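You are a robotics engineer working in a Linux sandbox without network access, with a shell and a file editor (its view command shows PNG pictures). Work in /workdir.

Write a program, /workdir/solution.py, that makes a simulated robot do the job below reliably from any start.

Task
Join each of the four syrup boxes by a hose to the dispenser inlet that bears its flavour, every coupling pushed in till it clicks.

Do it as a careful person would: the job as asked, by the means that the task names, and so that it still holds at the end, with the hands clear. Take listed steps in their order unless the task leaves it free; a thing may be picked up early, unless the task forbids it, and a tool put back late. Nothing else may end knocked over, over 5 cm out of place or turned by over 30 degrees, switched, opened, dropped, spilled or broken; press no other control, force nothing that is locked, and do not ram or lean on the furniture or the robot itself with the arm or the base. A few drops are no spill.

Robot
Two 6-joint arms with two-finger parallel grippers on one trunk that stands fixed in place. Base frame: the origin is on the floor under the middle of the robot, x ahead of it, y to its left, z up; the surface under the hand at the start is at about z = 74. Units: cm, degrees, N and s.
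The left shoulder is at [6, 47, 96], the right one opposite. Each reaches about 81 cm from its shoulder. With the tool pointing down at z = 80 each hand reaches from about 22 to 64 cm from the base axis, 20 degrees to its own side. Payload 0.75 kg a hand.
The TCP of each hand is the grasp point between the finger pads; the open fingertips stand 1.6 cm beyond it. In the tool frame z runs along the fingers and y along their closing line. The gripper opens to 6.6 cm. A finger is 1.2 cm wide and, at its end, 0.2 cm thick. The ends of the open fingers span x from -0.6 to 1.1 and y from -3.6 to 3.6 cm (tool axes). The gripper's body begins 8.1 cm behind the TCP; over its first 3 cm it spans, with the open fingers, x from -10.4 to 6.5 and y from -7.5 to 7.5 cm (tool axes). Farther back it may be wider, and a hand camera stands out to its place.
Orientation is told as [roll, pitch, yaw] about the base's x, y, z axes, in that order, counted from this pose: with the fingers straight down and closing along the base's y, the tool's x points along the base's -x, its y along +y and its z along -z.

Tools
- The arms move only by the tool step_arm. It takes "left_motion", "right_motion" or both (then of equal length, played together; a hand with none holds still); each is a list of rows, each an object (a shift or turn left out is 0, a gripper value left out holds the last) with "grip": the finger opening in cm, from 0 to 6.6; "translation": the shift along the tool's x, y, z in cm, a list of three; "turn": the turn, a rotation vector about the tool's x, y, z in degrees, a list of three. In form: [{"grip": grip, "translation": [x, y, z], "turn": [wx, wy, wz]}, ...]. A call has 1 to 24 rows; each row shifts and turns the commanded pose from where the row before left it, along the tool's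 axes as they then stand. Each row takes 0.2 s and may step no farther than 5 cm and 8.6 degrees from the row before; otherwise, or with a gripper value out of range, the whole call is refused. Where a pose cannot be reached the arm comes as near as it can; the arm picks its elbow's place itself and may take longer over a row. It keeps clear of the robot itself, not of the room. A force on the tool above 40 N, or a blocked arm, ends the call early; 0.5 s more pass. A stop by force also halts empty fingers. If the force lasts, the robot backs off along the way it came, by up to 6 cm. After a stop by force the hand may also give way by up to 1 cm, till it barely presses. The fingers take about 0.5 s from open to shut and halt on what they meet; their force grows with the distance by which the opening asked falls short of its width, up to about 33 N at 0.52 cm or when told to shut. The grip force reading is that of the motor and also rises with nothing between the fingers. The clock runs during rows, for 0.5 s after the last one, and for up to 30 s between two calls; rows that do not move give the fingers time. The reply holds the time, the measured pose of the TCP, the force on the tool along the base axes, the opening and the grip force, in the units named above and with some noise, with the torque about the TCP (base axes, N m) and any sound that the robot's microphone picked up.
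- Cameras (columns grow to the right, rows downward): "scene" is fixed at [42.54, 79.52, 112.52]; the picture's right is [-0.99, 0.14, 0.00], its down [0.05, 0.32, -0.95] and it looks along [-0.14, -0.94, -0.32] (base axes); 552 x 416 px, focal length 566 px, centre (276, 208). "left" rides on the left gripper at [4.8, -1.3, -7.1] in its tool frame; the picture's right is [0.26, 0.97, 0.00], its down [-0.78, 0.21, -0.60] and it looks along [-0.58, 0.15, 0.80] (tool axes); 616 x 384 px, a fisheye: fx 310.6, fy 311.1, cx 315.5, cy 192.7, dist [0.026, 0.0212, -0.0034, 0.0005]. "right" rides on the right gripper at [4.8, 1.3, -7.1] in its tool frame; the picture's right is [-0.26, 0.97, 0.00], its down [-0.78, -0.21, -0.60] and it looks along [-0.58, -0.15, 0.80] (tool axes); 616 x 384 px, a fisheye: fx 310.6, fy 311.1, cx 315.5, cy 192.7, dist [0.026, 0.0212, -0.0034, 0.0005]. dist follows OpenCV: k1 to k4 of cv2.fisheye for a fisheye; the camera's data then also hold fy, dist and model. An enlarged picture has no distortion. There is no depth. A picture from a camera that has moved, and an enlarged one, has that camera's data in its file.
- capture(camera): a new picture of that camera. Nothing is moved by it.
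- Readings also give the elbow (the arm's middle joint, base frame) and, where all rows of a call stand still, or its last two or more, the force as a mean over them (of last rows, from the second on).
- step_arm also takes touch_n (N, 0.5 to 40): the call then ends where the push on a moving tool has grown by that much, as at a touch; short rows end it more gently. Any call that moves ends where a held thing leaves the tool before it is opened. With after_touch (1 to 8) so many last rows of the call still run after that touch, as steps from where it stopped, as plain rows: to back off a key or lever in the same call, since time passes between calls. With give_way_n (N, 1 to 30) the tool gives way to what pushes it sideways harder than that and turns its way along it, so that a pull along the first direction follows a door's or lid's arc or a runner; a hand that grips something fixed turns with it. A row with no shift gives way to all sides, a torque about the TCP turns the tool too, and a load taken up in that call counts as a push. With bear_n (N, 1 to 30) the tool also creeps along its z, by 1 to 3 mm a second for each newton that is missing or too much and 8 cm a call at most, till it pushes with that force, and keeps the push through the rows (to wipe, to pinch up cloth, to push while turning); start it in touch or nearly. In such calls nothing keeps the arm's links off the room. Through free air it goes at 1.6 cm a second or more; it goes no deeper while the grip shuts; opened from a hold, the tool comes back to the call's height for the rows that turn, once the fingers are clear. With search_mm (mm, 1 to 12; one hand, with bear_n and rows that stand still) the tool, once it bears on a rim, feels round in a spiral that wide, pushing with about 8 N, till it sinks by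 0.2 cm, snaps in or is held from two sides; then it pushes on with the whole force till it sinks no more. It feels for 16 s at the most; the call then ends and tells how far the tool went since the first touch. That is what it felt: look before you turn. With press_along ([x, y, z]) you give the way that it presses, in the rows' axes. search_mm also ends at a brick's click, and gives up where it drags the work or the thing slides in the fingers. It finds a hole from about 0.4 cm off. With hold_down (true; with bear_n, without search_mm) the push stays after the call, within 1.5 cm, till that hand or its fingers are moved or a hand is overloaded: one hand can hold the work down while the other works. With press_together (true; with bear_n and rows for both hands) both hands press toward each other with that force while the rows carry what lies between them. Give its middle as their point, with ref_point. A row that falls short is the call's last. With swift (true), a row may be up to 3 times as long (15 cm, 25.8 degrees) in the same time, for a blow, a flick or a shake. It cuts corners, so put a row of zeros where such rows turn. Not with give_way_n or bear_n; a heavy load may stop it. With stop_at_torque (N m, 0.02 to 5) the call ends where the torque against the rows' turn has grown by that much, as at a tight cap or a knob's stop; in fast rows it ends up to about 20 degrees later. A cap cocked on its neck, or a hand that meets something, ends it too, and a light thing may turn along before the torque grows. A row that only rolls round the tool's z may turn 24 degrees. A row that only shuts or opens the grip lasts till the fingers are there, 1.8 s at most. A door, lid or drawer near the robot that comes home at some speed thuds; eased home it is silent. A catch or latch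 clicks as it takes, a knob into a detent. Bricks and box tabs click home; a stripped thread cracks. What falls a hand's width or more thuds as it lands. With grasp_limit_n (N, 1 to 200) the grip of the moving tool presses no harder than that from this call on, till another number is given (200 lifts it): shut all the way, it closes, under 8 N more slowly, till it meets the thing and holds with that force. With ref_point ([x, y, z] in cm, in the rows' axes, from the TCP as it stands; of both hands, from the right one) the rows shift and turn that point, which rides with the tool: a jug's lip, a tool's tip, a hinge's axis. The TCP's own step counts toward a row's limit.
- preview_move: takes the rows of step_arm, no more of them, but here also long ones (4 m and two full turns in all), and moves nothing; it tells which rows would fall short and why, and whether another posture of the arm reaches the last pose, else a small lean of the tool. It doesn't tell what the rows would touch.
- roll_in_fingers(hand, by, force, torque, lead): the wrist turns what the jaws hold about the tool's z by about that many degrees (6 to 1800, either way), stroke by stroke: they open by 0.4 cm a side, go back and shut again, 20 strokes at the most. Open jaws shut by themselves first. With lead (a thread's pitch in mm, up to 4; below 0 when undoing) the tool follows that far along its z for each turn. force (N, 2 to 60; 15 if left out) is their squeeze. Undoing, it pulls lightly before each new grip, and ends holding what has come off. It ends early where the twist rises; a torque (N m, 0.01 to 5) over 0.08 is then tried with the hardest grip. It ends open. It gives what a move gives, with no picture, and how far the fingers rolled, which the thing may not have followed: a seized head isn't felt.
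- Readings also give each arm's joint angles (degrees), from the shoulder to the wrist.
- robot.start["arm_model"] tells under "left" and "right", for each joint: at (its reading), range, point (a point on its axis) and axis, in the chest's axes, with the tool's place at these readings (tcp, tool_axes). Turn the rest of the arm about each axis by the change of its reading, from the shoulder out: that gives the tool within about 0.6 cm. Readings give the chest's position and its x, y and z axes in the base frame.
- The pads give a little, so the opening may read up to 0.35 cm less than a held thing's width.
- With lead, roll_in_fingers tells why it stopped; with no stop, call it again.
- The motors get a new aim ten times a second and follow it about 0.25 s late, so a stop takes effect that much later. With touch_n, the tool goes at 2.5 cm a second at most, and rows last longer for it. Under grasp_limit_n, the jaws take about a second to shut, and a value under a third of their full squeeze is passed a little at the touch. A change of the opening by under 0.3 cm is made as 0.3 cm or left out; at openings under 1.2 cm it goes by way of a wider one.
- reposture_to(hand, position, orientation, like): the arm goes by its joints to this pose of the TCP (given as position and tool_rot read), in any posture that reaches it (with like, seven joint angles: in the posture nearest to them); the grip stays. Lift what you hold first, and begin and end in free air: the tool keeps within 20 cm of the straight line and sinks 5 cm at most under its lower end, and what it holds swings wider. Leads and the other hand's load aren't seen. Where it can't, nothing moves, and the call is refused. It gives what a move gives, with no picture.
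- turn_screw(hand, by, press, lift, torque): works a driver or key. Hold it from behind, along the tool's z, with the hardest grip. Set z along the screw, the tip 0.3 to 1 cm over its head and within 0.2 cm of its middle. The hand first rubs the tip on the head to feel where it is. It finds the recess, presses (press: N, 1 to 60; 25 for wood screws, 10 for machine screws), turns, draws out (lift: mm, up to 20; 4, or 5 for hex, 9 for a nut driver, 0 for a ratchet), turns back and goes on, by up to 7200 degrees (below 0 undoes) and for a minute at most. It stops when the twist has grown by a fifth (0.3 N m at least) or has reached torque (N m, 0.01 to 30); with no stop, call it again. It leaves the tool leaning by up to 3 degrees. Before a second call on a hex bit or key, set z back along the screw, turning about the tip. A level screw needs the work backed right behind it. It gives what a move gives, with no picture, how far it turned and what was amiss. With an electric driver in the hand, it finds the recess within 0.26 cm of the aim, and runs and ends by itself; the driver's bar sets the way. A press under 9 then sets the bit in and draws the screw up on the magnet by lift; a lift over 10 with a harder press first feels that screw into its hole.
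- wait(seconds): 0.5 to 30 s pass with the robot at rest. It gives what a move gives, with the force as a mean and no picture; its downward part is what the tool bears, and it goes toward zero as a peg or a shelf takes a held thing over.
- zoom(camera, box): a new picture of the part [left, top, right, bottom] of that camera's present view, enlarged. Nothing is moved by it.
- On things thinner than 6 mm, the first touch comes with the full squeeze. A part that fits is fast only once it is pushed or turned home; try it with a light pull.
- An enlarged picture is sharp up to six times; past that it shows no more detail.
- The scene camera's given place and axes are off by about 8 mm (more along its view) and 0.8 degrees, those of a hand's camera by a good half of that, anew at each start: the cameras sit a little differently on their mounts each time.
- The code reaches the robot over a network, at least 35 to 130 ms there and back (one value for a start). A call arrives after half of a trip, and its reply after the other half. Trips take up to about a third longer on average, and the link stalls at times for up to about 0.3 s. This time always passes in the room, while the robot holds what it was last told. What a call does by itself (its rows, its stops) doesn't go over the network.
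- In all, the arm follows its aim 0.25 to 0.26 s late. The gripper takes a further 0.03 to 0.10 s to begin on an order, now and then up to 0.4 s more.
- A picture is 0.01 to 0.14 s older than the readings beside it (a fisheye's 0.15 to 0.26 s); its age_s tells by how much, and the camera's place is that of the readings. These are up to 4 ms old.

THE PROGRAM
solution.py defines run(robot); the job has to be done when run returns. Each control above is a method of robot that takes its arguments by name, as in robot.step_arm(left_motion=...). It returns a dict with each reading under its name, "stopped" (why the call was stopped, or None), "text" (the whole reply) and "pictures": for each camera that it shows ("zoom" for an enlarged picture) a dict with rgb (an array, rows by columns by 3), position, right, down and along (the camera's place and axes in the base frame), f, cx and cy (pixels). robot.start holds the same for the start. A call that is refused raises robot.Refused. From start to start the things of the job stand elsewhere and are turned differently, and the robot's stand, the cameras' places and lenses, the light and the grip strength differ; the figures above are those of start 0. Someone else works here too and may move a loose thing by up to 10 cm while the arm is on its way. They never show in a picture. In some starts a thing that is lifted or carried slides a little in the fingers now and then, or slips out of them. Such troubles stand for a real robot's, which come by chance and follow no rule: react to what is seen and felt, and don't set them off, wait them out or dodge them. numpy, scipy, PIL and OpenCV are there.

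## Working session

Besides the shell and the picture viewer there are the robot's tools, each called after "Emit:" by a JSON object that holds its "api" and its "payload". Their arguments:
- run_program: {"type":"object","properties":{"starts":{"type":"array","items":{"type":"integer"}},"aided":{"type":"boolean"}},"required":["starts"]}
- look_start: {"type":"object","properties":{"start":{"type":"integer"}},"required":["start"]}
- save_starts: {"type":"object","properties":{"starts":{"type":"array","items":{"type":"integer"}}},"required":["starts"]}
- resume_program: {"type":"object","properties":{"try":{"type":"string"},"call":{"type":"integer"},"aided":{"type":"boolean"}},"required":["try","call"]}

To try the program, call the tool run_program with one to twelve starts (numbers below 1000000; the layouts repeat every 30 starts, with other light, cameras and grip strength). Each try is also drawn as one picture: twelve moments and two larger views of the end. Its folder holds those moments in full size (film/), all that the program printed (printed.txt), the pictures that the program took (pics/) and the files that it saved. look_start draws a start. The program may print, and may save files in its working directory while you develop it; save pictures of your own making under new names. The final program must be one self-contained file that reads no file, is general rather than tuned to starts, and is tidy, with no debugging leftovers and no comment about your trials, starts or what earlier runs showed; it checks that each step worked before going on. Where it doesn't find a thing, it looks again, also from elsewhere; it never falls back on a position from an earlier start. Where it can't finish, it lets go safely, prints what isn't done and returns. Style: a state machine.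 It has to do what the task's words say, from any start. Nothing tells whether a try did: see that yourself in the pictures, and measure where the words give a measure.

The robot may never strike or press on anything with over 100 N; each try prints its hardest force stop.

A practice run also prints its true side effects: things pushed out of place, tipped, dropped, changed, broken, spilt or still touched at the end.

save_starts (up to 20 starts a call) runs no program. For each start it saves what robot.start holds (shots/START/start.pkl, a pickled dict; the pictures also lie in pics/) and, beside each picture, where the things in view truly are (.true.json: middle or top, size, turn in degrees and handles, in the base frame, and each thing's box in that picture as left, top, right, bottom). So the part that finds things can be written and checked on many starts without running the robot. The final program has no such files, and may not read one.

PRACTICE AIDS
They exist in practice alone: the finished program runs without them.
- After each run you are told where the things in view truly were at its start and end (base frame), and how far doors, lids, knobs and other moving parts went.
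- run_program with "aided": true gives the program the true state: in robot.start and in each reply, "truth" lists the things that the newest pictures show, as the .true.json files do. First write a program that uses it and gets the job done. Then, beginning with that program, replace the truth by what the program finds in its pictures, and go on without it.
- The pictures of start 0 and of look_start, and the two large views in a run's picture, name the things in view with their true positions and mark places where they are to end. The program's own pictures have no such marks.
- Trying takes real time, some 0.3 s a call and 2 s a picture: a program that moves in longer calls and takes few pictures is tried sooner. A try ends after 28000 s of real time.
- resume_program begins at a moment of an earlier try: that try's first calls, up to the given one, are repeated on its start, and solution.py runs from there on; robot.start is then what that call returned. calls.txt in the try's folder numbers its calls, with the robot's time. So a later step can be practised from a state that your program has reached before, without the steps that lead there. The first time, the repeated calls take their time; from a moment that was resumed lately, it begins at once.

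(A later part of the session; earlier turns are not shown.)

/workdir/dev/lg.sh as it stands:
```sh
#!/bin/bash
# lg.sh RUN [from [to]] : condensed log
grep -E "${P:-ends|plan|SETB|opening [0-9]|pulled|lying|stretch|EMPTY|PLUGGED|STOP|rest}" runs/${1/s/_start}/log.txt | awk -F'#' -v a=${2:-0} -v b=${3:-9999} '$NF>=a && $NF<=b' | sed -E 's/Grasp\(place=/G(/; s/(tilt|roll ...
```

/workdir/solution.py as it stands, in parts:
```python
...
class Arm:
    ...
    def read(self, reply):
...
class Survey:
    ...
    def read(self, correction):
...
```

```bash
cd /workdir; ls; ls dev; wc -l dev/parts/*; cat dev/build.sh
```

```text
MUJOCO_LOG.TXT
dev
pics
runs
shots
solution.py
start0
tmp
__pycache__
at.py
build.sh
cal0.py
dbg.py
ed.py
errs.py
ev.py
exp1.py
fit0.py
geo1.py
geo2.py
geo3.py
hs.py
kin.py
lg.sh
lib.py
maps.py
mkres.py
models0.py
off.py
pairs.py
parts
parts_027
parts_029
parts_030
parts_037
parts_038
parts_039
parts_044
parts_045
res.py
seq.py
show.py
sim.py
sr.py
stiff.py
stiff2.py
stiff3.py
stiff4.py
sum.py
truecam.py
x1.py
x2.py
  117 dev/parts/a_head.py
  271 dev/parts/b_vision.py
  172 dev/parts/c_arm.py
  281 dev/parts/d_map.py
  456 dev/parts/e_plan.py
  317 dev/parts/f_hand.py
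  306 dev/parts/g_job.py
 1920 total
#!/bin/bash
# build.sh [extra files...] -> solution.py
cd /workdir; cat dev/parts/*.py "$@" > solution.py
```

```bash
cd /workdir; cat dev/parts/g_job*
```

```text
# ------------------------------------------------------------------ the job

class Job:
    """A state machine: each state is a method that returns the next one.

    A hose goes to its box first and is then traced from there to its other end, which goes to the inlet.
    A coupling that no one hand can both pick and plug is first laid down where one can.
    """
    MOST_ROUNDS = 45

    def __init__(self, robot):
        self.robot = robot
        self.arms = {arm.side: arm for arm in (Arm(robot, 'left'), Arm(robot, 'right'))}
        self.corrections = {side: np.eye(3) for side in self.arms}
        self.sockets, self.side_of, self.order, self.plugged = {}, {}, [], set()
        self.rounds = self.attempt = 0
        self.arm = self.taker = self.survey = self.target = None
        self.coupling = self.grasp = self.held = self.socket = self.roll = self.after_pick = self.tug = None
        self.start_afresh()

    def start_afresh(self):
        """Forgets what went wrong with the last target."""
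        self.failed_grasps, self.phantoms, self.covered, self.failed_ways = [], [], [], []
        self.shifts = self.drags = self.doubts = self.regrips = 0
        self.doubtful, self.hint, self.plugging = False, None, None

    def run(self):
        state = self.find_the_sockets
        while state is not None:
            note(f'[{max(a.reply["time"] for a in self.arms.values()):.0f}]', state.__name__)
            try:
                state = state()
            except (Setback, self.robot.Refused) as trouble:
                note('SETBACK', state.__name__, trouble)
                self.attempt += 1
                state = self.recover(state, trouble)

    def recover(self, failed, trouble):
        """The state that follows on a setback."""
        if failed in (self.go_to_coupling, self.pick):
            self.failed_grasps.append((self.coupling, self.grasp))
        if isinstance(trouble, Covered):
            self.covered.append(self.coupling)
        if failed in (self.carry, self.insert, self.press, self.regrip):
            self.failed_ways.append((self.arm, self.grasp.tilt))
            if self.plugging and self.plugging.inside:
                return self.regrip if self.regrips < 3 else self.release
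            if 0.3 < self.arm.opening < 2.1:
                return self.put_down
        if failed == self.release:
            return self.look if self.order else self.find_the_sockets
        return None if failed == self.finish else self.release

    def use(self, arm):
        """Makes this the working arm, with the other out of its way."""
        if arm is not self.arm:
            other = self.arms[-arm.side]
            other.travel(Pose(np.array([30, 42 * other.side, 104]), hand_axes(X, 0)))
            self.arm = arm

    def survey_side(self, side):
        self.use(self.arms[side])
        pictures = look_over(self.arm, middle_of_inlets(self.sockets)[1], self.attempt)
        keep('survey', pictures, self, side)
        self.survey = Survey(side, pictures, self.corrections[side], self.sockets, self.plugged)
        self.sockets = self.survey.sockets

    def amend(self, surveyed, found):
        """Lets what the hand has found from nearby correct this survey and the later ones of its side."""
        self.survey.amend(surveyed, found)
        self.corrections[self.survey.side], self.sockets = self.survey.correction, self.survey.sockets

    @property
    def anchor(self):
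        """The socket that holds the other end of the hose for the target, or None."""
        return next((key for key in self.plugged if key[0] == self.target[0]), None)

    @property
    def spare_hose(self):
        """Whether a loose hose lies on the target's side besides the one for the target."""
        begun = {flavour for flavour, _ in self.plugged} | {self.target[0]}
        return any(side == self.survey.side and flavour not in begun for flavour, side in self.side_of.items())

    def best_drag(self, hose):
        """How to park the hose for the outer box, if the target's is this `hose`; None if that is not called for."""
        survey = self.survey
        if self.spare_hose:
            # A hose that lies behind the first one is left until that is plugged in and lies on it.
            wanted = [other for other in sorted(survey.second_hoses(hose), key=lambda other: other.cost)[:1]
                      if other.cost < UNTRACED and (self.anchor or survey.seclusion(other) > survey.seclusion(hose))]
        else:
            wanted = [] if self.anchor else [hose]
        wanted = [other for other in wanted if len(other.path) > 0.7 * HOSE_LENGTH and not survey.is_parked(other)]
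        if not wanted or self.drags >= 3:
            return None
        others = hose.path if self.spare_hose else np.zeros((0, 3))
        return cheapest(drags(wanted[0], others, self.arms[survey.side], survey, self.failed_grasps))

    def best_fetch(self, hoses):
        """How to bring the end of the likeliest hose that allows it into the open; None if none does."""
        survey, anchor = self.survey, self.survey.plugged.get(self.anchor)
        for hose in [hose for hose in hoses[:3] if hose.cost < hoses[0].cost + 8 or not self.anchor]:
            places = self.places_for(hose.end)
            fetch = cheapest(fetch for arm in self.arms.values()
                             for fetch in fetches(hose, arm, survey, places, anchor, self.failed_grasps))
            if fetch is not None:
                return fetch
        return None

    def places_for(self, coupling):
        return resting_places(self.survey, self.taker, min(2 * self.shifts + 3, 8), coupling, self.survey.plugged.get(self.anchor))

    def candidates(self):
        """The hoses whose ends may serve for the target, the best first."""
        survey, spare_hose = self.survey, self.spare_hose
        hoses = survey.far_ends(self.anchor, self.hint, spare_hose) if self.anchor else survey.first_ends(spare_hose)
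        hoses = [hose.dearer(8 * (1 - survey.certainty(hose.end)) * sum(distance(hose.end, place) < 3 for place in self.phantoms))
                 for hose in hoses]
        hoses.sort(key=lambda hose: hose.cost)
        note('  ends', *[f'{hose.cost:.1f}@{hose.end.at(3)[:2]}' for hose in hoses[:4]])
        keep('ends', self, hoses)
        rivals = [hose for hose in hoses[1:] if hose.cost < hoses[0].cost + 4
                  and (distance(hose.end, hoses[0].end) > 7 or survey.certainty(hose.end) > 0)]
        self.doubtful = bool(self.anchor and spare_hose and self.doubts < 3 and rivals)
        return hoses

    # ---- states

    def find_the_sockets(self):
        self.rounds += 1
        if self.rounds > 4:
            return self.finish
        found = {}
        for side, arm in self.arms.items():
            self.use(arm)
            found[side] = find_sockets(socket_map(look_over(arm, 0, self.attempt)))
        both = [key for key in found[1] if key in found[-1] and key[1] == 'inlet']
        offset = np.median([found[1][key].origin - found[-1][key].origin for key in both], 0)
        middle = middle_of_inlets({**found[1], **found[-1]})[1]
        for key in itertools.product(FLAVOURS, ('box', 'inlet')):
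            lines = [(side, sockets[key].shifted(-side * offset / 2)) for side, sockets in found.items() if key in sockets]
            if not lines:
                raise Setback(f'the {key[0]} {key[1]} is not to be seen')
            side, self.sockets[key] = max(lines, key=lambda item: item[0] * (item[1].origin[1] - middle))
        return self.settle_the_order

    def settle_the_order(self):
        middle = middle_of_inlets(self.sockets)[1]
        aside = {flavour: self.sockets[flavour, 'box'].origin[1] - middle for flavour in FLAVOURS}
        self.side_of = {flavour: int(np.sign(aside[flavour])) for flavour in FLAVOURS}
        # The inner boxes come first, and of each pair the one whose hose has to change hands, while there is room for that.
        by_distance = sorted(FLAVOURS, key=lambda flavour: abs(aside[flavour]))
        flavours = sorted(FLAVOURS, key=lambda flavour: (flavour in by_distance[2:], aside[flavour] * (middle + 2) > 0, abs(aside[flavour])))
        self.order = [(flavour, kind) for kind in ('box', 'inlet') for flavour in flavours[:2]]
        self.order += itertools.product(flavours[2:], ('box', 'inlet'))
        return self.look

    def look(self):
        self.rounds += 1
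        self.target = next((key for key in self.order if key not in self.plugged), None)
        if self.target is None or self.rounds > self.MOST_ROUNDS:
            return self.finish
        self.survey_side(self.side_of[self.target[0]])
        if self.survey.empty_sockets():
            note('EMPTY', self.survey.empty_sockets())
            self.plugged -= self.survey.empty_sockets()
            return self.look
        return self.choose

    def choose(self):
        """Settles which hand takes which coupling how, and whether that goes to the socket or to another place first."""
        survey, hoses = self.survey, self.candidates()
        plugging = {(arm, tilt): plugging_roll(arm, survey, self.target, self.sockets[self.target], nominal_hold(tilt), 1)
                    for arm in self.arms.values() for tilt in (25, 35)}
        plugging = {way: found[0] + 2 * self.failed_ways.count(way) for way, found in plugging.items() if found is not None}
        note('  target', self.target, {(a.name, t): round(c, 1) for (a, t), c in plugging.items()})
        if not plugging or not hoses:
            raise Setback('no coupling is to be seen' if plugging else 'no hand reaches the socket')
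        self.taker, least = min(plugging, key=plugging.get)[0], min(plugging.values())
        ways = [(cost - least, arm, [grasp for grasp in PLUGGING_GRASPS if grasp.tilt == tilt], self.carry)
                for (arm, tilt), cost in plugging.items() if not self.doubtful]
        ways += [(8 if arm is self.taker else 10, arm, SHIFTING_GRASPS, self.put_down) for arm in self.arms.values()]
        plans = []
        for hose, (cost, arm, grasps, then) in itertools.product(hoses[:1] if self.anchor else hoses, ways):
            found = best_grasp(arm, survey, hose.end, grasps, self.failed_grasps)
            if found is not None:
                cost += 20 * sum(distance(hose.end, place) < 3 or survey.certainty(hose.end) < 0.4 for place in self.covered)
                plans.append((hose.cost + cost + found[0], hose, arm, found[1], then))
        best = cheapest(plans)
        self.tug = self.best_drag(best[1] if best else hoses[0])
        if self.tug is not None:
            self.drags += 1
            return self.settle_on(self.tug.arm, self.tug.stretch, self.tug.grasp, self.draw_free)
        self.doubts += self.doubtful
        if self.doubtful and self.doubts == 1:
            raise Setback('it is not clear which coupling ends the hose')
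        if best is None or best[0] > hoses[0].cost + 20:
            self.tug = self.best_fetch(hoses)
            if self.tug is not None and (best is None or self.tug.cost + 14 < best[0]):
                return self.settle_on(self.tug.arm, self.tug.stretch, self.tug.grasp, self.draw_free)
        if best is None:
            raise Setback('no coupling can be grasped')
        _, hose, arm, grasp, then = best
        return self.settle_on(arm, hose.end, grasp, then)

    def settle_on(self, arm, coupling, grasp, after_pick):
        self.coupling, self.grasp, self.after_pick = coupling, grasp, after_pick
        note('  plan', 0.0, arm.name, self.coupling, self.grasp, self.after_pick.__name__, 'doubtful' * int(self.doubtful))
        keep('plan', self, arm)
        self.use(arm)
        return self.go_to_coupling

    def go_to_coupling(self):
        found = approach(self.arm, self.survey, self.coupling, self.grasp)
        if not self.grasp.on_hose:
            self.amend(self.coupling.at(COUPLING.middle), found.at(COUPLING.middle))
        self.coupling = found
        return self.pick

    def pick(self):
        self.held = take(self.arm, self.coupling, self.grasp)
        if not self.grasp.on_hose:
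            lift(self.arm, self.held, self.grasp)
        return self.after_pick

    def draw_free(self):
        """Tugs at the hose. The next look tells what that has done; a further tug will take hold elsewhere."""
        self.failed_grasps.append((self.coupling, self.grasp))
        self.phantoms, self.covered, self.hint = self.phantoms + self.covered, [], self.tug.hint or self.hint
        pull(self.arm, self.tug)
        return self.release

    def carry(self):
        """Brings the coupling to above the socket, and finds the socket and the roll of the hand for it."""
        arm, (flavour, kind), guess = self.arm, self.target, self.sockets[self.target]
        way = plugging_roll(arm, self.survey, self.target, guess, nominal_hold(self.grasp.tilt), 0)
        if way is None:
            raise Setback('the socket is out of reach')
        arm.renew_aim()
        self.held, self.socket = find_socket(arm, self.held, flavour, guess, way[1])
        check_grip(arm, self.grasp)
        note('  guess', self.socket.origin - guess.origin)
        if kind == 'inlet':
            self.amend(guess.origin, self.socket.origin)
        else:
            self.sockets[self.target] = Line(np.r_[self.socket.origin[:2], SOCKET_HEIGHT], unit(self.socket.axis * LEVEL))
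        way = plugging_roll(arm, self.survey, self.target, self.socket, self.held, 0)
        note('  roll', way, 'place', -self.held.origin @ self.held.axis, 'tilt', tilt_of(self.held))
        if way is None or -self.held.origin @ self.held.axis < 2.45 or tilt_of(self.held) > 45:
            raise Setback('the coupling cannot be plugged in as it lies in the fingers')
        self.roll = way[1]
        if kind == 'box' and not self.spare_hose:
            # The hose's other end hangs under the hand; it is set down aside, where it will stay clear of the plug.
            aside = plugging_pose(self.held, self.socket, 5.5, self.roll).shifted(UP - 5 * self.survey.side * Y)
            if arm.reaches(aside) and self.survey.obstacles.hand_clearance(aside, 2) > 1:
                arm.travel(aside, step=3)
        return self.insert

    def insert(self):
        self.plugging = Plugging(self.arm, self.held, self.socket, self.target[0], self.roll)
        self.plugging.rehearse()
        return self.press

    def press(self):
        for _ in range(3):
            if not self.plugging.inside:
                self.plugging.line_up()
            if self.plugging.press_home():
                self.plugged.add(self.target)
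                self.start_afresh()
                note('PLUGGED', self.target)
                return self.release
        raise Setback('the coupling does not click')

    def regrip(self):
        self.regrips += 1
        self.plugging.take_again()
        return self.press

    def put_down(self):
        arm, survey = self.arm, self.survey
        if arm.pose.position[2] < CARRY_HEIGHT - 3:
            back = arm.aim.shifted(3 * self.held.to_base(arm.aim).axis)
            arm.follow([back, back.raised_to(CARRY_HEIGHT)], step=2)
        place, pose = best_laying(arm, survey, self.grasp, self.places_for(self.coupling))
        self.hint, self.shifts = Hint(place, 0 if self.doubtful else 20), self.shifts + 1
        lay_down(arm, pose)
        return self.release

    def release(self):
        self.plugging = None
        let_go(self.arm)
        return self.look if self.order else self.find_the_sockets

    def finish(self):
        for side in self.arms:
            self.use(self.arms[side])
        keep('final', self)
        for flavour, kind in itertools.product(FLAVOURS, ('box', 'inlet')):
            if (flavour, kind) not in self.plugged:
                print(f'Not done: no coupling has clicked into the {flavour} {kind}.')


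def run(robot):
    Job(robot).run()
```

```bash
cd /workdir; dev/build.sh dev/dbg.py; python3 -c "import ast;ast.parse(open('solution.py').read())"; cat dev/dbg.py | head -80; cp -r dev/parts dev/parts_047
```

```text
# ---- development helpers
import pickle
np.set_printoptions(precision=2, suppress=True, linewidth=220)
def fmt(a):
    if isinstance(a, Line): return f'L({a.origin} {a.axis})'
    if isinstance(a, (float, np.floating)): return f'{a:.2f}'
    return str(a)
def note(*a):
    with open('log.txt', 'a') as f: print(*[fmt(x) for x in a], f'#{_count[0]}', file=f)
_count = [0]
def save_img(name, rgb):
    _count[0] += 1
    cv2.imwrite(f'd{_count[0]:03d}_{name}.jpg', rgb[..., ::-1], [1, 88])
def draw_fit(picture, shape, line, text=''):
    im = (255 * (picture.rgb / 255.) ** 0.7).astype('u1').copy()
    im[~picture.clear, 2] = 120
    for u in picture.project(shape.outline(line, picture.eye)[0]):
        if np.isfinite(u).all() and np.abs(u).max() < 5000: cv2.circle(im, (int(u[0]), int(u[1])), 1, (255, 0, 0), -1)
    cv2.putText(im, text, (5, 40), 0, 0.8, (255, 255, 0), 2)
    return im
_locate, _refine, _inside = locate, refine, [0]
def locate(picture, shape, *a, **k):
    _inside[0] = 1; r = _locate(picture, shape, *a, **k); _inside[0] = 0
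    if r[1] < 0.65 and shape in (SOCKET, COUPLING):
        st = {**{k: v for k, v in picture.__dict__.items() if k not in ('log', 'rgb', 'clear')}, 'rgb': cv2.imencode('.png', picture.rgb)[1], 'clear': np.packbits(picture.clear)}
        pickle.dump((st, shape is SOCKET, tuple(a[0])), open(f'l{_count[0] + 1:03d}.pkl', 'wb'))
    save_img('loc_' + ('S' if shape is SOCKET else 'C'), draw_fit(picture, shape, r[0], f'{r[1]:.2f}')); return r
def refine(picture, shape, *a, **k):
    r = _refine(picture, shape, *a, **k)
    if not _inside[0]: save_img('ref_' + ('S' if shape is SOCKET else 'C'), draw_fit(picture, shape, r[0], f'{r[1]:.2f}'))
    return r
def truth_marks(things, C=None, S=None):
    C = [] if C is None else C; S = {} if S is None else S
    for t in things:
        if t['name'] == 'syrup hose': hose = t
        if 'coupling' in t['name']:
            c = np.array(t['centre']); k = np.array(hose['corners']); d = np.linalg.norm(k - c, axis=1); a = unit(k[d.argmin()] - c)
            if d.min() < 3.2 and not any(np.linalg.norm(o.at(2.85) - c) < 1 for o in C): C.append(Line(c - 2.85 * a, a))
        if 'box' in t['name']:
            a = heading(np.radians(t['yaw'] + 90)); S[t['name'].split()[0], 'box'] = Line(np.array([*t['centre'][:2], 78.2]) - 11.6 * a, a)
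        if 'disp' in t['name']:
            for n, dy in zip(('mint', 'lemon', 'grape', 'peach'), (7.5, 2.5, -2.5, -7.5)): S[n, 'inlet'] = Line(np.array([t['centre'][0] - 11.6, t['centre'][1] + dy, 78.2]), X)
    return C, S

def topdown(m, im=None, k=2):
    if im is None: im=np.clip(np.exp(m.log)-15,0,255).astype('u1')
    elif im.ndim==2: im=np.dstack([(np.clip(im,0,1)*255).astype('u1')]*3)
    out=cv2.resize(np.ascontiguousarray(np.swapaxes(im,0,1)[::-1,::-1]),None,fx=k,fy=k)
    def px(p):
        c=(np.asarray(p)[...,:2]-m.low)/m.CELL*k
        return np.stack([out.shape[1]-c[...,1],out.shape[0]-c[...,0]],-1).round().astype(int)
    return out,px
_kept = {}
def draw_survey(s, ends=(), coupling=None, text=''):
    im, px = topdown(s.map, k=1.5)
    for k, l in s.sockets.items(): cv2.line(im, px(s.map.image_of(l.origin)), px(s.map.image_of(l.at(2))), (0, 0, 0), 1)
    for c in s.loose: cv2.circle(im, px(c.at(3.1)), 1 + int(2.5 * s.certainty(c)), (0, 160, 0), -1)
    cv2.line(im, px([s.edge, -99]), px([s.edge, 99]), (255, 128, 0), 1)
    for hose, col in zip(ends[:2], ((255, 0, 0), (0, 0, 255))):
        if len(hose.path) > 1: cv2.polylines(im, [px(hose.path)], False, col, 1)
    for _, path, end, cost in ends[:3]:
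        cv2.putText(im, f'{cost:.0f}', px(end.at(-1.5)), 0, .5, (255, 255, 0), 1)
    if coupling is not None: cv2.circle(im, px(coupling.at(3.1)), 13, (255, 0, 255), 1)
    cv2.putText(im, text, (5, im.shape[0] - 8), 0, .55, (255, 255, 0), 2)
    return im
_truths = []
_picture = Arm.picture
def _pic(self):
    r = self.robot.capture(camera=self.name); _truths.append(r.get('truth')); del _truths[:-5]
    return self.develop(r['pictures'][self.name])
Arm.picture = _pic
def true_hoses(truths):
    H = {}
    for t in truths:
        if isinstance(t, dict): t = t.get('things') or sum([v for v in t.values() if isinstance(v, list)], [])
        hose = None
        for x in t or []:
            if x['name'] == 'syrup hose':
                c = np.array(x['centre']); hose = next((k for k in H if np.linalg.norm(c - k) < 0.6), tuple(c)); H.setdefault(hose, [])
            if 'coupling' in x['name'] and hose is not None and not any(np.linalg.norm(np.array(x['centre']) - o) < 0.6 for o in H[hose]): H[hose].append(np.array(x['centre']))
```

Emit:
{"api": "run_program", "payload": {"starts": [32,34,35,37,41,45]}}

```text
start 32: the program ran to its end; ended at 955 s after 653 calls; force stops 0; side effects: sl hose1 b is still touched; picture: runs/047_start32/film.png
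truly, at the start (base frame, cm): syrup hose middle [22.4, 23.3, 73.7]; hose coupling middle [24.6, 8.3, 75.1], turned -5.0 degrees; hose coupling middle [27.5, 8.3, 74.9], turned 21.0 degrees; syrup hose middle [41.8, 23.4, 74.5]; hose coupling middle [40.3, 7.4, 74.9], turned 5.0 degrees; hose coupling middle [44.4, 7.8, 74.9], turned -177.0 degrees; syrup hose middle [27.9, -35.7, 74.5]; hose coupling middle [28.0, -19.9, 74.9], turned -14.0 degrees; hose coupling middle [32.0, -20.3, 74.9], turned 177.0 degrees; syrup hose middle [45.3, -29.2, 74.5]; hose coupling middle [39.0, -14.3, 74.9], turned -166.0 degrees; hose coupling middle [44.0, -13.5, 74.9], turned -163.0 degrees; drip mat middle [38.3, -4.4, 74.2], turned -94.0 degrees; mint syrup box middle [61.4, -23.5, 79.7], turned -90.0 degrees; syrup dispenser middle [62.9, -5.0, 89.0], turned -90.0 degrees; grape syrup box middle [62.1, 15.2, 79.7], turned -90.0 degrees
truly, at the end (base frame, cm): hose coupling middle [16.1, 4.7, 9.3], turned 60.0 degrees; syrup hose middle [36.6, 3.9, 76.1]; hose coupling middle [49.2, 15.3, 78.2], turned 92.0 degrees; hose coupling middle [49.8, -7.4, 78.2], turned -95.0 degrees; syrup hose middle [36.9, -10.1, 76.5]; hose coupling middle [48.4, -23.5, 78.2], turned -90.0 degrees; hose coupling middle [49.9, 2.5, 78.2], turned 82.0 degrees; syrup hose middle [41.9, -51.2, 74.5]; hose coupling middle [39.4, -34.8, 74.9], turned -5.0 degrees; hose coupling middle [46.0, -36.1, 74.9], turned 178.0 degrees; peach syrup box middle [61.9, -42.1, 79.7], turned -103.0 degrees; lemon syrup box middle [61.9, 29.3, 79.7], turned -91.0 degrees; mint syrup box middle [61.4, -23.5, 79.7], turned -90.0 degrees
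rounds 100 setbacks 10 plugged 4
Not done: no coupling has clicked into the lemon box.
Not done: no coupling has clicked into the lemon inlet.
Not done: no coupling has clicked into the peach box.
Not done: no coupling has clicked into the peach inlet.

start 34: the program ran to its end; ended at 1177 s after 896 calls; force stops 0; side effects: none; picture: runs/047_start34/film.png
truly, at the start (base frame, cm): syrup hose middle [37.0, 37.4, 74.7]; hose coupling middle [27.8, 24.1, 74.9], turned 156.0 degrees; hose coupling middle [33.7, 21.6, 74.9], turned 159.0 degrees; syrup hose middle [42.8, 32.5, 74.7]; hose coupling middle [42.3, 16.0, 74.9], turned 7.0 degrees; hose coupling middle [49.8, 18.0, 74.9], turned 13.0 degrees; syrup hose middle [27.2, -15.2, 74.5]; hose coupling middle [26.3, 0.9, 74.9], turned 171.0 degrees; hose coupling middle [32.7, 0.0, 74.9], turned 170.0 degrees; syrup hose middle [38.0, -20.6, 74.5]; hose coupling middle [38.0, -4.4, 74.9], turned 168.0 degrees; hose coupling middle [44.2, -5.7, 74.9], turned 167.0 degrees; drip mat middle [39.5, 9.8, 74.2], turned -91.0 degrees; grape syrup box middle [60.7, 29.6, 79.7], turned -91.0 degrees; mint syrup box middle [62.9, -10.0, 79.7], turned -90.0 degrees; syrup dispenser middle [62.9, 10.0, 89.0], turned -90.0 degrees
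truly, at the end (base frame, cm): syrup hose middle [36.1, 28.0, 76.3]; hose coupling middle [49.9, 12.5, 78.2], turned -91.0 degrees; hose coupling middle [49.9, 43.4, 78.2], turned 99.0 degrees; syrup hose middle [35.3, 17.7, 77.2]; hose coupling middle [47.6, 29.8, 78.2], turned 89.0 degrees; hose coupling middle [49.9, 7.5, 78.2], turned -105.0 degrees; syrup hose middle [37.2, 4.0, 77.0]; hose coupling middle [49.9, -9.9, 78.2], turned -87.0 degrees; hose coupling middle [50.0, 17.5, 78.2], turned 87.0 degrees; syrup hose middle [38.0, -10.3, 76.6]; hose coupling middle [50.0, 2.4, 78.2], turned 91.0 degrees; hose coupling middle [49.5, -24.0, 78.2], turned 68.0 degrees; lemon syrup box middle [63.0, 43.5, 79.7], turned -90.0 degrees; grape syrup box middle [60.7, 29.7, 79.7], turned -91.0 degrees; peach syrup box middle [62.4, -25.6, 79.7], turned -97.0 degrees; drip mat middle [39.4, 9.9, 74.2], turned -91.0 degrees
rounds 19 setbacks 2 plugged 8

start 35: the program ran to its end; ended at 1008 s after 806 calls; force stops 0; side effects: none; picture: runs/047_start35/film.png
truly, at the start (base frame, cm): syrup hose middle [26.8, 31.1, 74.5]; hose coupling middle [31.0, 15.5, 74.9], turned -152.0 degrees; hose coupling middle [36.7, 18.5, 74.9], turned -153.0 degrees; syrup hose middle [41.7, 27.3, 74.5]; hose coupling middle [39.3, 11.0, 74.9], turned 16.0 degrees; hose coupling middle [45.5, 12.5, 74.9], turned -167.0 degrees; syrup hose middle [31.2, -29.6, 74.5]; hose coupling middle [27.1, -13.6, 74.9], turned -172.0 degrees; hose coupling middle [33.2, -14.1, 74.9], turned -175.0 degrees; syrup hose middle [44.2, -28.3, 74.5]; hose coupling middle [37.8, -13.7, 74.9], turned -169.0 degrees; hose coupling middle [43.3, -12.0, 74.9], turned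 -170.0 degrees; drip mat middle [39.8, -0.2, 74.2], turned -101.0 degrees; mint syrup box middle [61.0, -19.3, 79.7], turned -89.0 degrees; syrup dispenser middle [62.9, 0.0, 89.0], turned -90.0 degrees; peach syrup box middle [60.9, -35.1, 79.7], turned -96.0 degrees
truly, at the end (base frame, cm): syrup hose middle [36.2, 7.8, 76.3]; hose coupling middle [49.1, 18.6, 78.2], turned -93.0 degrees; hose coupling middle [49.8, -2.5, 78.2], turned 90.0 degrees; syrup hose middle [36.7, 18.5, 77.2]; hose coupling middle [48.7, 33.6, 78.2], turned 94.0 degrees; hose coupling middle [49.9, 2.5, 78.2], turned 91.0 degrees; syrup hose middle [35.9, -5.0, 77.0]; hose coupling middle [47.9, -19.5, 78.2], turned 86.0 degrees; hose coupling middle [49.9, 7.5, 78.2], turned 86.0 degrees; syrup hose middle [34.5, -19.8, 76.6]; hose coupling middle [49.8, -7.5, 78.2], turned -86.0 degrees; hose coupling middle [48.1, -33.7, 78.2], turned 82.0 degrees; peach syrup box middle [61.1, -35.1, 79.7], turned -96.0 degrees; lemon syrup box middle [61.7, 33.4, 79.7], turned -91.0 degrees
rounds 15 setbacks 0 plugged 8

start 37: the program ran to its end; ended at 2081 s after 1702 calls; force stops 0; side effects: none; picture: runs/047_start37/film.png
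truly, at the start (base frame, cm): syrup hose middle [27.2, 29.0, 74.5]; hose coupling middle [29.0, 13.0, 74.9], turned -162.0 degrees; hose coupling middle [35.1, 14.9, 74.9], turned -163.0 degrees; syrup hose middle [44.4, 26.8, 74.5]; hose coupling middle [40.0, 11.3, 74.9], turned 174.0 degrees; hose coupling middle [46.3, 10.8, 74.9], turned 172.0 degrees; syrup hose middle [30.3, -30.5, 74.5]; hose coupling middle [27.3, -14.7, 74.9], turned 178.0 degrees; hose coupling middle [33.7, -14.8, 74.9], turned 177.0 degrees; syrup hose middle [41.0, -30.0, 74.5]; hose coupling middle [39.5, -14.0, 74.9], turned 173.0 degrees; hose coupling middle [45.9, -14.7, 74.9], turned 172.0 degrees; drip mat middle [39.3, 0.7, 74.2], turned -87.0 degrees; mint syrup box middle [61.8, -19.7, 79.7], turned -95.0 degrees; peach syrup box middle [62.5, -34.4, 79.7], turned -90.0 degrees; syrup dispenser middle [62.9, 0.0, 89.0], turned -90.0 degrees
truly, at the end (base frame, cm): syrup hose middle [32.7, 19.9, 75.2]; hose coupling middle [48.7, 19.2, 78.2], turned -90.0 degrees; hose coupling middle [43.8, 10.1, 74.9], turned -140.0 degrees; syrup hose middle [43.3, 45.0, 74.5]; hose coupling middle [36.9, 29.8, 74.9], turned -14.0 degrees; hose coupling middle [44.2, 29.0, 74.9], turned -11.0 degrees; syrup hose middle [28.9, -10.5, 68.9]; hose coupling middle [48.5, -18.1, 78.2], turned 79.0 degrees; hose coupling middle [25.0, -9.2, 46.4], turned 57.0 degrees; syrup hose middle [39.9, -46.9, 74.5]; hose coupling middle [35.2, -31.6, 74.9], turned 2.0 degrees; hose coupling middle [41.4, -30.7, 74.9], turned 8.0 degrees; lemon syrup box middle [60.7, 33.1, 79.7], turned -92.0 degrees; peach syrup box middle [62.5, -34.4, 79.7], turned -90.0 degrees
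rounds 33 setbacks 8 plugged 2
Not done: no coupling has clicked into the lemon box.
Not done: no coupling has clicked into the lemon inlet.
Not done: no coupling has clicked into the grape inlet.
Not done: no coupling has clicked into the mint inlet.
Not done: no coupling has clicked into the peach box.
Not done: no coupling has clicked into the peach inlet.

start 41: the program ran to its end; ended at 1067 s after 847 calls; force stops 0; side effects: none; picture: runs/047_start41/film.png
truly, at the start (base frame, cm): syrup hose middle [31.9, 36.7, 74.5]; hose coupling middle [33.8, 20.7, 74.9], turned -162.0 degrees; hose coupling middle [39.9, 22.7, 74.9], turned -163.0 degrees; syrup hose middle [50.4, 32.3, 74.5]; hose coupling middle [45.3, 17.0, 74.9], turned 172.0 degrees; hose coupling middle [51.7, 16.2, 74.9], turned 170.0 degrees; syrup hose middle [35.5, -24.2, 74.5]; hose coupling middle [31.9, -8.5, 74.9], turned -179.0 degrees; hose coupling middle [38.3, -8.3, 74.9], turned 180.0 degrees; syrup hose middle [52.2, -21.4, 74.5]; hose coupling middle [46.1, -6.9, 74.9], turned -162.0 degrees; hose coupling middle [52.1, -4.9, 74.9], turned -163.0 degrees; drip mat middle [44.7, 5.5, 74.2], turned -88.0 degrees; mint syrup box middle [67.9, -15.0, 79.7], turned -90.0 degrees; syrup dispenser middle [67.9, 5.0, 89.0], turned -90.0 degrees; peach syrup box middle [66.5, -29.7, 79.7], turned -94.0 degrees
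truly, at the end (base frame, cm): syrup hose middle [41.1, 13.1, 76.3]; hose coupling middle [53.5, 24.7, 78.2], turned -89.0 degrees; hose coupling middle [54.8, 2.6, 78.2], turned 90.0 degrees; syrup hose middle [40.5, 23.0, 76.4]; hose coupling middle [54.8, 7.5, 78.2], turned -91.0 degrees; hose coupling middle [53.4, 39.1, 78.2], turned 101.0 degrees; syrup hose middle [42.2, -0.7, 77.0]; hose coupling middle [54.8, -14.9, 78.2], turned 71.0 degrees; hose coupling middle [54.8, 12.5, 78.2], turned 87.0 degrees; syrup hose middle [39.7, -14.4, 76.6]; hose coupling middle [54.9, -2.5, 78.2], turned 91.0 degrees; hose coupling middle [53.4, -28.7, 78.2], turned 57.0 degrees; lemon syrup box middle [66.5, 39.1, 79.7], turned -90.0 degrees
rounds 16 setbacks 0 plugged 8

start 45: the program ran to its end; ended at 1047 s after 842 calls; force stops 0; side effects: none; picture: runs/047_start45/film.png
truly, at the start (base frame, cm): syrup hose middle [34.8, 23.8, 74.5]; hose coupling middle [31.9, 7.9, 74.9], turned 180.0 degrees; hose coupling middle [38.3, 8.0, 74.9], turned 178.0 degrees; syrup hose middle [45.0, 23.1, 74.5]; hose coupling middle [43.7, 7.0, 74.9], turned -174.0 degrees; hose coupling middle [50.1, 7.8, 74.9], turned -176.0 degrees; syrup hose middle [31.5, -32.5, 74.5]; hose coupling middle [32.8, -16.4, 74.9], turned -16.0 degrees; hose coupling middle [39.0, -18.2, 74.9], turned -16.0 degrees; syrup hose middle [41.5, -31.5, 74.5]; hose coupling middle [44.1, -15.6, 74.9], turned 158.0 degrees; hose coupling middle [50.1, -17.8, 74.9], turned 157.0 degrees; drip mat middle [42.4, -4.9, 74.2], turned -93.0 degrees; mint syrup box middle [67.0, -24.7, 79.7], turned -93.0 degrees; syrup dispenser middle [67.9, -5.0, 89.0], turned -90.0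 degrees; grape syrup box middle [67.9, 15.0, 79.7], turned -90.0 degrees
truly, at the end (base frame, cm): syrup hose middle [41.4, 2.9, 76.9]; hose coupling middle [54.9, 15.0, 78.2], turned 98.0 degrees; hose coupling middle [54.9, -7.4, 78.2], turned 90.0 degrees; syrup hose middle [41.1, 13.1, 77.0]; hose coupling middle [54.9, -2.4, 78.2], turned 89.0 degrees; hose coupling middle [54.8, 28.5, 78.2], turned -153.0 degrees; syrup hose middle [41.1, -9.8, 77.1]; hose coupling middle [54.0, -23.9, 78.2], turned 80.0 degrees; hose coupling middle [54.9, 2.5, 78.2], turned 89.0 degrees; syrup hose middle [40.4, -25.5, 76.4]; hose coupling middle [54.9, -12.5, 78.1], turned -84.0 degrees; hose coupling middle [54.9, -38.4, 78.2], turned -89.0 degrees
rounds 16 setbacks 0 plugged 8
```

```bash
cd /workdir; export OMP_NUM_THREADS=1 OPENBLAS_NUM_THREADS=1; python3 dev/sum.py 047; dev/lg.sh 047s32 | cut -c1-220 | head -150
```

```text
== 047_start32
 | gb m15 L TUG#3 | gb m5 L OK | mb m5 R TUG#29 | mb m4 R OK | gi m9 L shift | gi m24 R shift | gi m23 R shift | gi m25 R OK | mi m16 R OK | lb m4 R shift p4.1 !!go_to_coupling coupling does not lie open wh #115 | lb m0 L !!go_to_coupling coupling does not lie open wh #120 | lb m4 L shift p2.2b !!go_to_coupling hoses no longer lie as they d #123 | lb m0 L p2.9 !!go_to_coupling coupling does not lie open wh #128 !!lb m- choose no coupling can grasped #129 | lb m- L !!go_to_coupling hoses no longer lie as they d #132 | lb m0 L shift p2.2b !!go_to_coupling hoses no longer lie as they d #135 | lb m0 L !!go_to_coupling coupling does not lie open wh #140 !!lb m5 choose no coupling can grasped #141 | lb m1 L !!go_to_coupling hoses no longer lie as they d #144 || PAIRS [] #148
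== 047_start34
 | mb m12 R TUG#3 | mb m13 R OK | gb m4 L OK | mi m12 L shift | mi m38 L shift | mi m36 L shift | mi m36 L shift | mi m39 L shift | mi m26 L OK | gi m5 L TUG#97 | gi m19 L shift !!release pose out of reach #106 | gi m38 L OK | pb m4 R OK | pi m16 R OK | lb m1 L OK(13,14) | li m10 L p3.9 !!pick finger has come down on something #202 | li m16 L p2.9 OK || PAIRS [] #228
== 047_start35
 | mb m2 R TUG#3 | mb m1 R OK | gb m6 L TUG#30 | gb m5 L OK | mi m11 R shift | mi m24 L OK | gi m16 L OK | pb m3 R OK | pi m25 R TUG#124 | pi m38 R OK | lb m4 L OK | li m16 L TUG#172 | li m18 L OK || PAIRS [] #198
== 047_start37
 | mb m5 R TUG#3 | mb m8 R !!pick stopped in row 5 (right hand): held thi #13 | mb m11 R p2.9 OK | gb m8 L TUG#35 | gb m9 L OK | mi m17 R shift | mi m40 R !!carry coupling cannot plugged in as it lies  #75 !!mi m1 choose it not clear which coupling ends hose #76 | mi m2 L shift ? | mi m0 L shift ? p2.2 !!go_to_coupling coupling does not lie open wh #86 | mi m2 L TUG#87 !!pick fingers do not hold what they should #91 !!mi m22 choose no coupling can grasped #92 | mi m26 R TUG#93 !!go_to_coupling hose does not lie where it wa #96 | mi m22 R TUG#97 !!go_to_coupling pose out of reach #99 | mi m25 R TUG#100 | mi m24 R TUG#105 | mi m24 R TUG#110 | mi m24 R TUG#115 | mi m22 R TUG#120 | mi m18 R TUG#125 | mi m19 R TUG#130 | mi m20 R TUG#135 | mi m20 R TUG#140 | mi m22 R TUG#145 | mi m20 R TUG#150 | mi m18 R TUG#155 | mi m20 R TUG#160 | mi m18 R TUG#165 | mi m18 R TUG#170 | mi m23 R TUG#175 | mi m18 R TUG#180 || PAIRS [] #188
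== 047_start41
 | mb m5 R TUG#3 | mb m4 R OK | gb m9 L TUG#30 | gb m10 L OK | mi m19 R shift | mi m38 L shift | mi m25 L OK | gi m16 L p2.9 OK | pb m4 R OK | pi m26 R TUG#125 | pi m22 R OK | lb m4 L OK | li m28 L TUG#172 | li m36 L OK || PAIRS [] #201
== 047_start45
 | gb m7 L TUG#3 | gb m12 L OK | mb m6 R TUG#28 | mb m8 R OK | gi m17 R shift p3.3b | gi m37 R shift | gi m28 R OK | mi m25 R shift | mi m23 R OK | lb m4 L OK | li m28 L TUG#137 | li m8 R p2.9 OK(14,12) | pb m4 R OK | pi m30 R p3.9 OK || PAIRS [] #226
 ends 31.4@[24.45 10.66] 46.7@[44.05 9.06] 50.9@[40.05 8.86] 56.9@[27.28 10.47] #3
 plan 0.00 left L([39.85 27.59] [-0.06 1. 0. ]) G(3.1, 0, 0, 3, False, True, deeper=0) draw_free #3
 stretch [0.3 0.02 0. ] 0.82 #5
 stretch [0.08 0. 0. ] 0.85 #6
 opening 0.59 #7
 ends 66.1@[52.48 27.97] 70.9@[35.21 27.78] 71.8@[22.75 31.86] 89.7@[23.55 53.86] #8
 plan 0.00 left L([34.07 25.01] [0.38 0.92 0. ]) G(3.3, 25, 0, 3.4, deeper=0) carry #8
 lying [-0.06 -1.29 -0.16] [0.33 0.94 0. ] 0.89 #11
 lying [ 0.17 -0.22 0.02] [ 0.34 0.94 -0.01] 0.90 #12
 opening 1.66 #12
PLUGGED ('grape', 'box') #28
 ends 37.6@[ 27.43 -19.13] 42.7@[20.9 -6.83] 46.8@[ 31.4 -19.53] 47.9@[ 43.78 -12.53] #29
 plan 0.00 right L([ 42.43 -31.4] [ 0.21 -0.98 0. ]) G(3.1, 0, 0, 3, False, True, deeper=0) draw_free #29
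 stretch [0. 0. 0.] 0.83 #31
 stretch [0. 0. 0.] 0.84 #32
 opening 0.63 #33
 ends 37.5@[ 27.48 -19.21] 42.0@[20.95 -5.52] 47.3@[ 31.45 -19.6 ] 64.9@[ 46.05 -35.2 ] #34
 plan 0.00 right L([ 28.25 -16.31] [-0.26 -0.97 0. ]) G(3.3, 25, 10, 3.4, deeper=0) carry #34
 lying [0.45 0.19 0.48] [-0.24 -0.97 -0.02] 0.85 #37
 lying [ 0.04 0.02 -0.01] [-0.24 -0.97 -0.03] 0.84 #38
 opening 1.66 #38
PLUGGED ('mint', 'box') #52
 ends 19.4@[46.2 20.78] 28.8@[-10.48 16.55] 51.8@[49.23 14.59] 54.0@[22.4 49.18] #53
 plan 0.00 left L([49.18 20.38] [-0.99 0.13 0. ]) G(3.3, 25, 0, 3.4, deeper=0) put_down #53
 lying [ 0.02 -0.18 -0.4 ] [-0.99 0.13 0.01] 0.90 #56
 lying [ 0.03 -0.18 0.01] [-0.99 0.13 0.01] 0.90 #57
 opening 1.66 #57
 rest 2.37 L([31.86 -5.79] [-0.31 0.95 0. ]) 0 #57
 ends 4.2@[30.2 -2.34] 28.6@[51.36 15.94] 35.5@[-9.12 19.86] 50.7@[22.9 50.96] #58
 plan 0.00 right L([30.2 -5.34] [0. 1. 0.]) G(3.3, 0, 0, 3.4, deeper=0) put_down #58
 lying [0.14 1.05 0.75] [ 0. 1. -0.] 0.81 #61
 lying [ 0.06 0. -0.01] [ 0. 1. -0.] 0.75 #62
 opening 1.66 #62
 rest 0.94 L([36.62 -7.79] [-0.48 0.88 0. ]) 0 #62
 ends 3.8@[34.62 -4.97] 27.2@[51.52 15.37] 32.8@[-8.74 16.29] 48.6@[23.3 47.73] #63
 plan 0.00 right L([35.01 -7.94] [-0.13 0.99 0. ]) G(3.3, 0, 0, 3.4, deeper=0) put_down #63
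 lying [0.68 0.66 0.69] [-0.23 0.97 0.01] 0.80 #66
 lying [ 0.06 -0.03 0.01] [-0.23 0.97 0.01] 0.77 #67
 opening 1.66 #67
 rest 0.97 L([ 35.48 -16.23] [-0.44 0.9 0. ]) 0 #67
 ends 5.7@[ 33.52 -12.85] 30.9@[51.47 15.31] 39.2@[46.64 15.69] 45.1@[-7.8 8.37] #68
 plan 0.00 right L([ 33.91 -15.82] [-0.13 0.99 0. ]) G(3.3, 25, 0, 3.4, deeper=0) carry #68
 lying [0.26 0.53 0.3 ] [-0.17 0.98 0.02] 0.73 #71
 lying [ 0.09 -0.06 -0.1 ] [-0.17 0.99 0.01] 0.80 #72
 opening 1.66 #72
PLUGGED ('grape', 'inlet') #87
 ends 6.4@[ 41.56 -11.55] 22.2@[ 51.04 -22.74] 30.5@[ -9.14 -26.89] 52.1@[ 40.12 -34.93] #88
 plan 0.00 right L([43.39 -9.17] [-0.61 -0.79 0. ]) G(3.3, 25, 10, 3.4, deeper=0) carry #88
 lying [ 0.11 -0.3 0.31] [-0.59 -0.81 -0.03] 0.87 #91
 lying [0.07 0.01 0.04] [-0.59 -0.81 -0.03] 0.83 #92
 opening 1.66 #92
PLUGGED ('mint', 'inlet') #110
 ends 41.6@[44.23 0.32] 45.8@[23.45 47.26] #111
 plan 0.00 right L([46.61 2.15] [-0.79 -0.61 0. ]) G(4.1, 25, 10, 2.2, deeper=0) put_down #111
 lying [ 1.38 -0.35 -0.74] [-0.7 -0.67 -0.24] 0.24 #114
 lying [ 4.59 -1.11 1.17] [-0.9 -0.39 0.22] 0.49 #115
SETBACK go_to_coupling the coupling does not lie open where it was #115
 ends 41.0@[46.14 0.56] 41.4@[38.65 -3.98] 41.7@[22.75 51.13] 42.0@[41.52 -1.01] #116
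 plan 0.00 left L([38.65 -6.98] [0. 1. 0.]) G(3.3, 25, 10, 3.4, deeper=0) carry #116
 lying [-1.31 0.64 -0.98] [0.14 0.99 0.06] 0.51 #119
 lying [-1.02 0.37 -1.64] [0.02 0.96 0.28] 0.48 #120
SETBACK go_to_coupling the coupling does not lie open where it was #120
 ends 42.1@[43.26 -7.74] 45.7@[22.9 22.94] #121
 plan 0.00 left L([25.9 22.94] [-1. 0. 0.]) G(2.2, 25, 0, 3.4, True, False, deeper=0) put_down #121
SETBACK go_to_coupling the hoses no longer lie as they did #123
 ends 41.8@[43.6 13.84] 41.8@[40.61 12.01] 41.8@[42.37 -1.08] 44.8@[22.4 31.64] #124
 plan 0.00 left L([44.49 1.05] [-0.71 -0.71 0. ]) G(2.9, 25, -18, 3.4, deeper=0) carry #124
 lying [-0.75 -0.55 -0.71] [-0.58 -0.76 -0.28] 0.26 #127
 lying [ 0.23 -0.63 -3. ] [-0.68 -0.73 -0.01] 0.28 #128
SETBACK go_to_coupling the coupling does not lie open where it was #128
 ends 41.7@[44.33 0.38] #129
SETBACK choose no coupling can be grasped #129
 ends 41.8@[22.81 50.84] #130
 plan 0.00 left L([19.91 51.61] [ 0.97 -0.26 0. ]) G(3.3, 25, 10, 3.4, deeper=0) carry #130
SETBACK go_to_coupling the hoses no longer lie as they did #132
 ends 41.8@[46.59 15.43] 42.0@[44.78 0.44] 42.0@[43.01 13.95] 45.9@[23. 22.98] #133
 plan 0.00 left L([26. 22.98] [-1. 0. 0.]) G(2.2, 25, 0, 2.7, True, False, deeper=0) put_down #133
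SETBACK go_to_coupling the hoses no longer lie as they did #135
 ends 41.3@[46.89 0.45] 41.8@[43.68 -0.52] 41.9@[39.4 -4.08] 44.7@[22.5 31.2] #136
 plan 0.00 left L([39.4 -7.08] [0. 1. 0.]) G(3.3, 25, 10, 3.4, deeper=0) carry #136
 lying [-1.34 0.46 -0.75] [ 0.16 0.99 -0.03] 0.52 #139
 lying [-1.34 0.46 -0.75] [ 0.16 0.99 -0.03] 0.52 #140
SETBACK go_to_coupling the coupling does not lie open where it was #140
 ends 41.9@[44.23 0.27] 46.5@[23.45 46.61] #141
SETBACK choose no coupling can be grasped #141
 ends 41.0@[46.44 0.46] 42.0@[22.85 50.62] #142
 plan 0.00 left L([19.85 50.62] [1. 0. 0.]) G(3.3, 25, 18, 2.7, deeper=0) carry #142
SETBACK go_to_coupling the hoses no longer lie as they did #144
```

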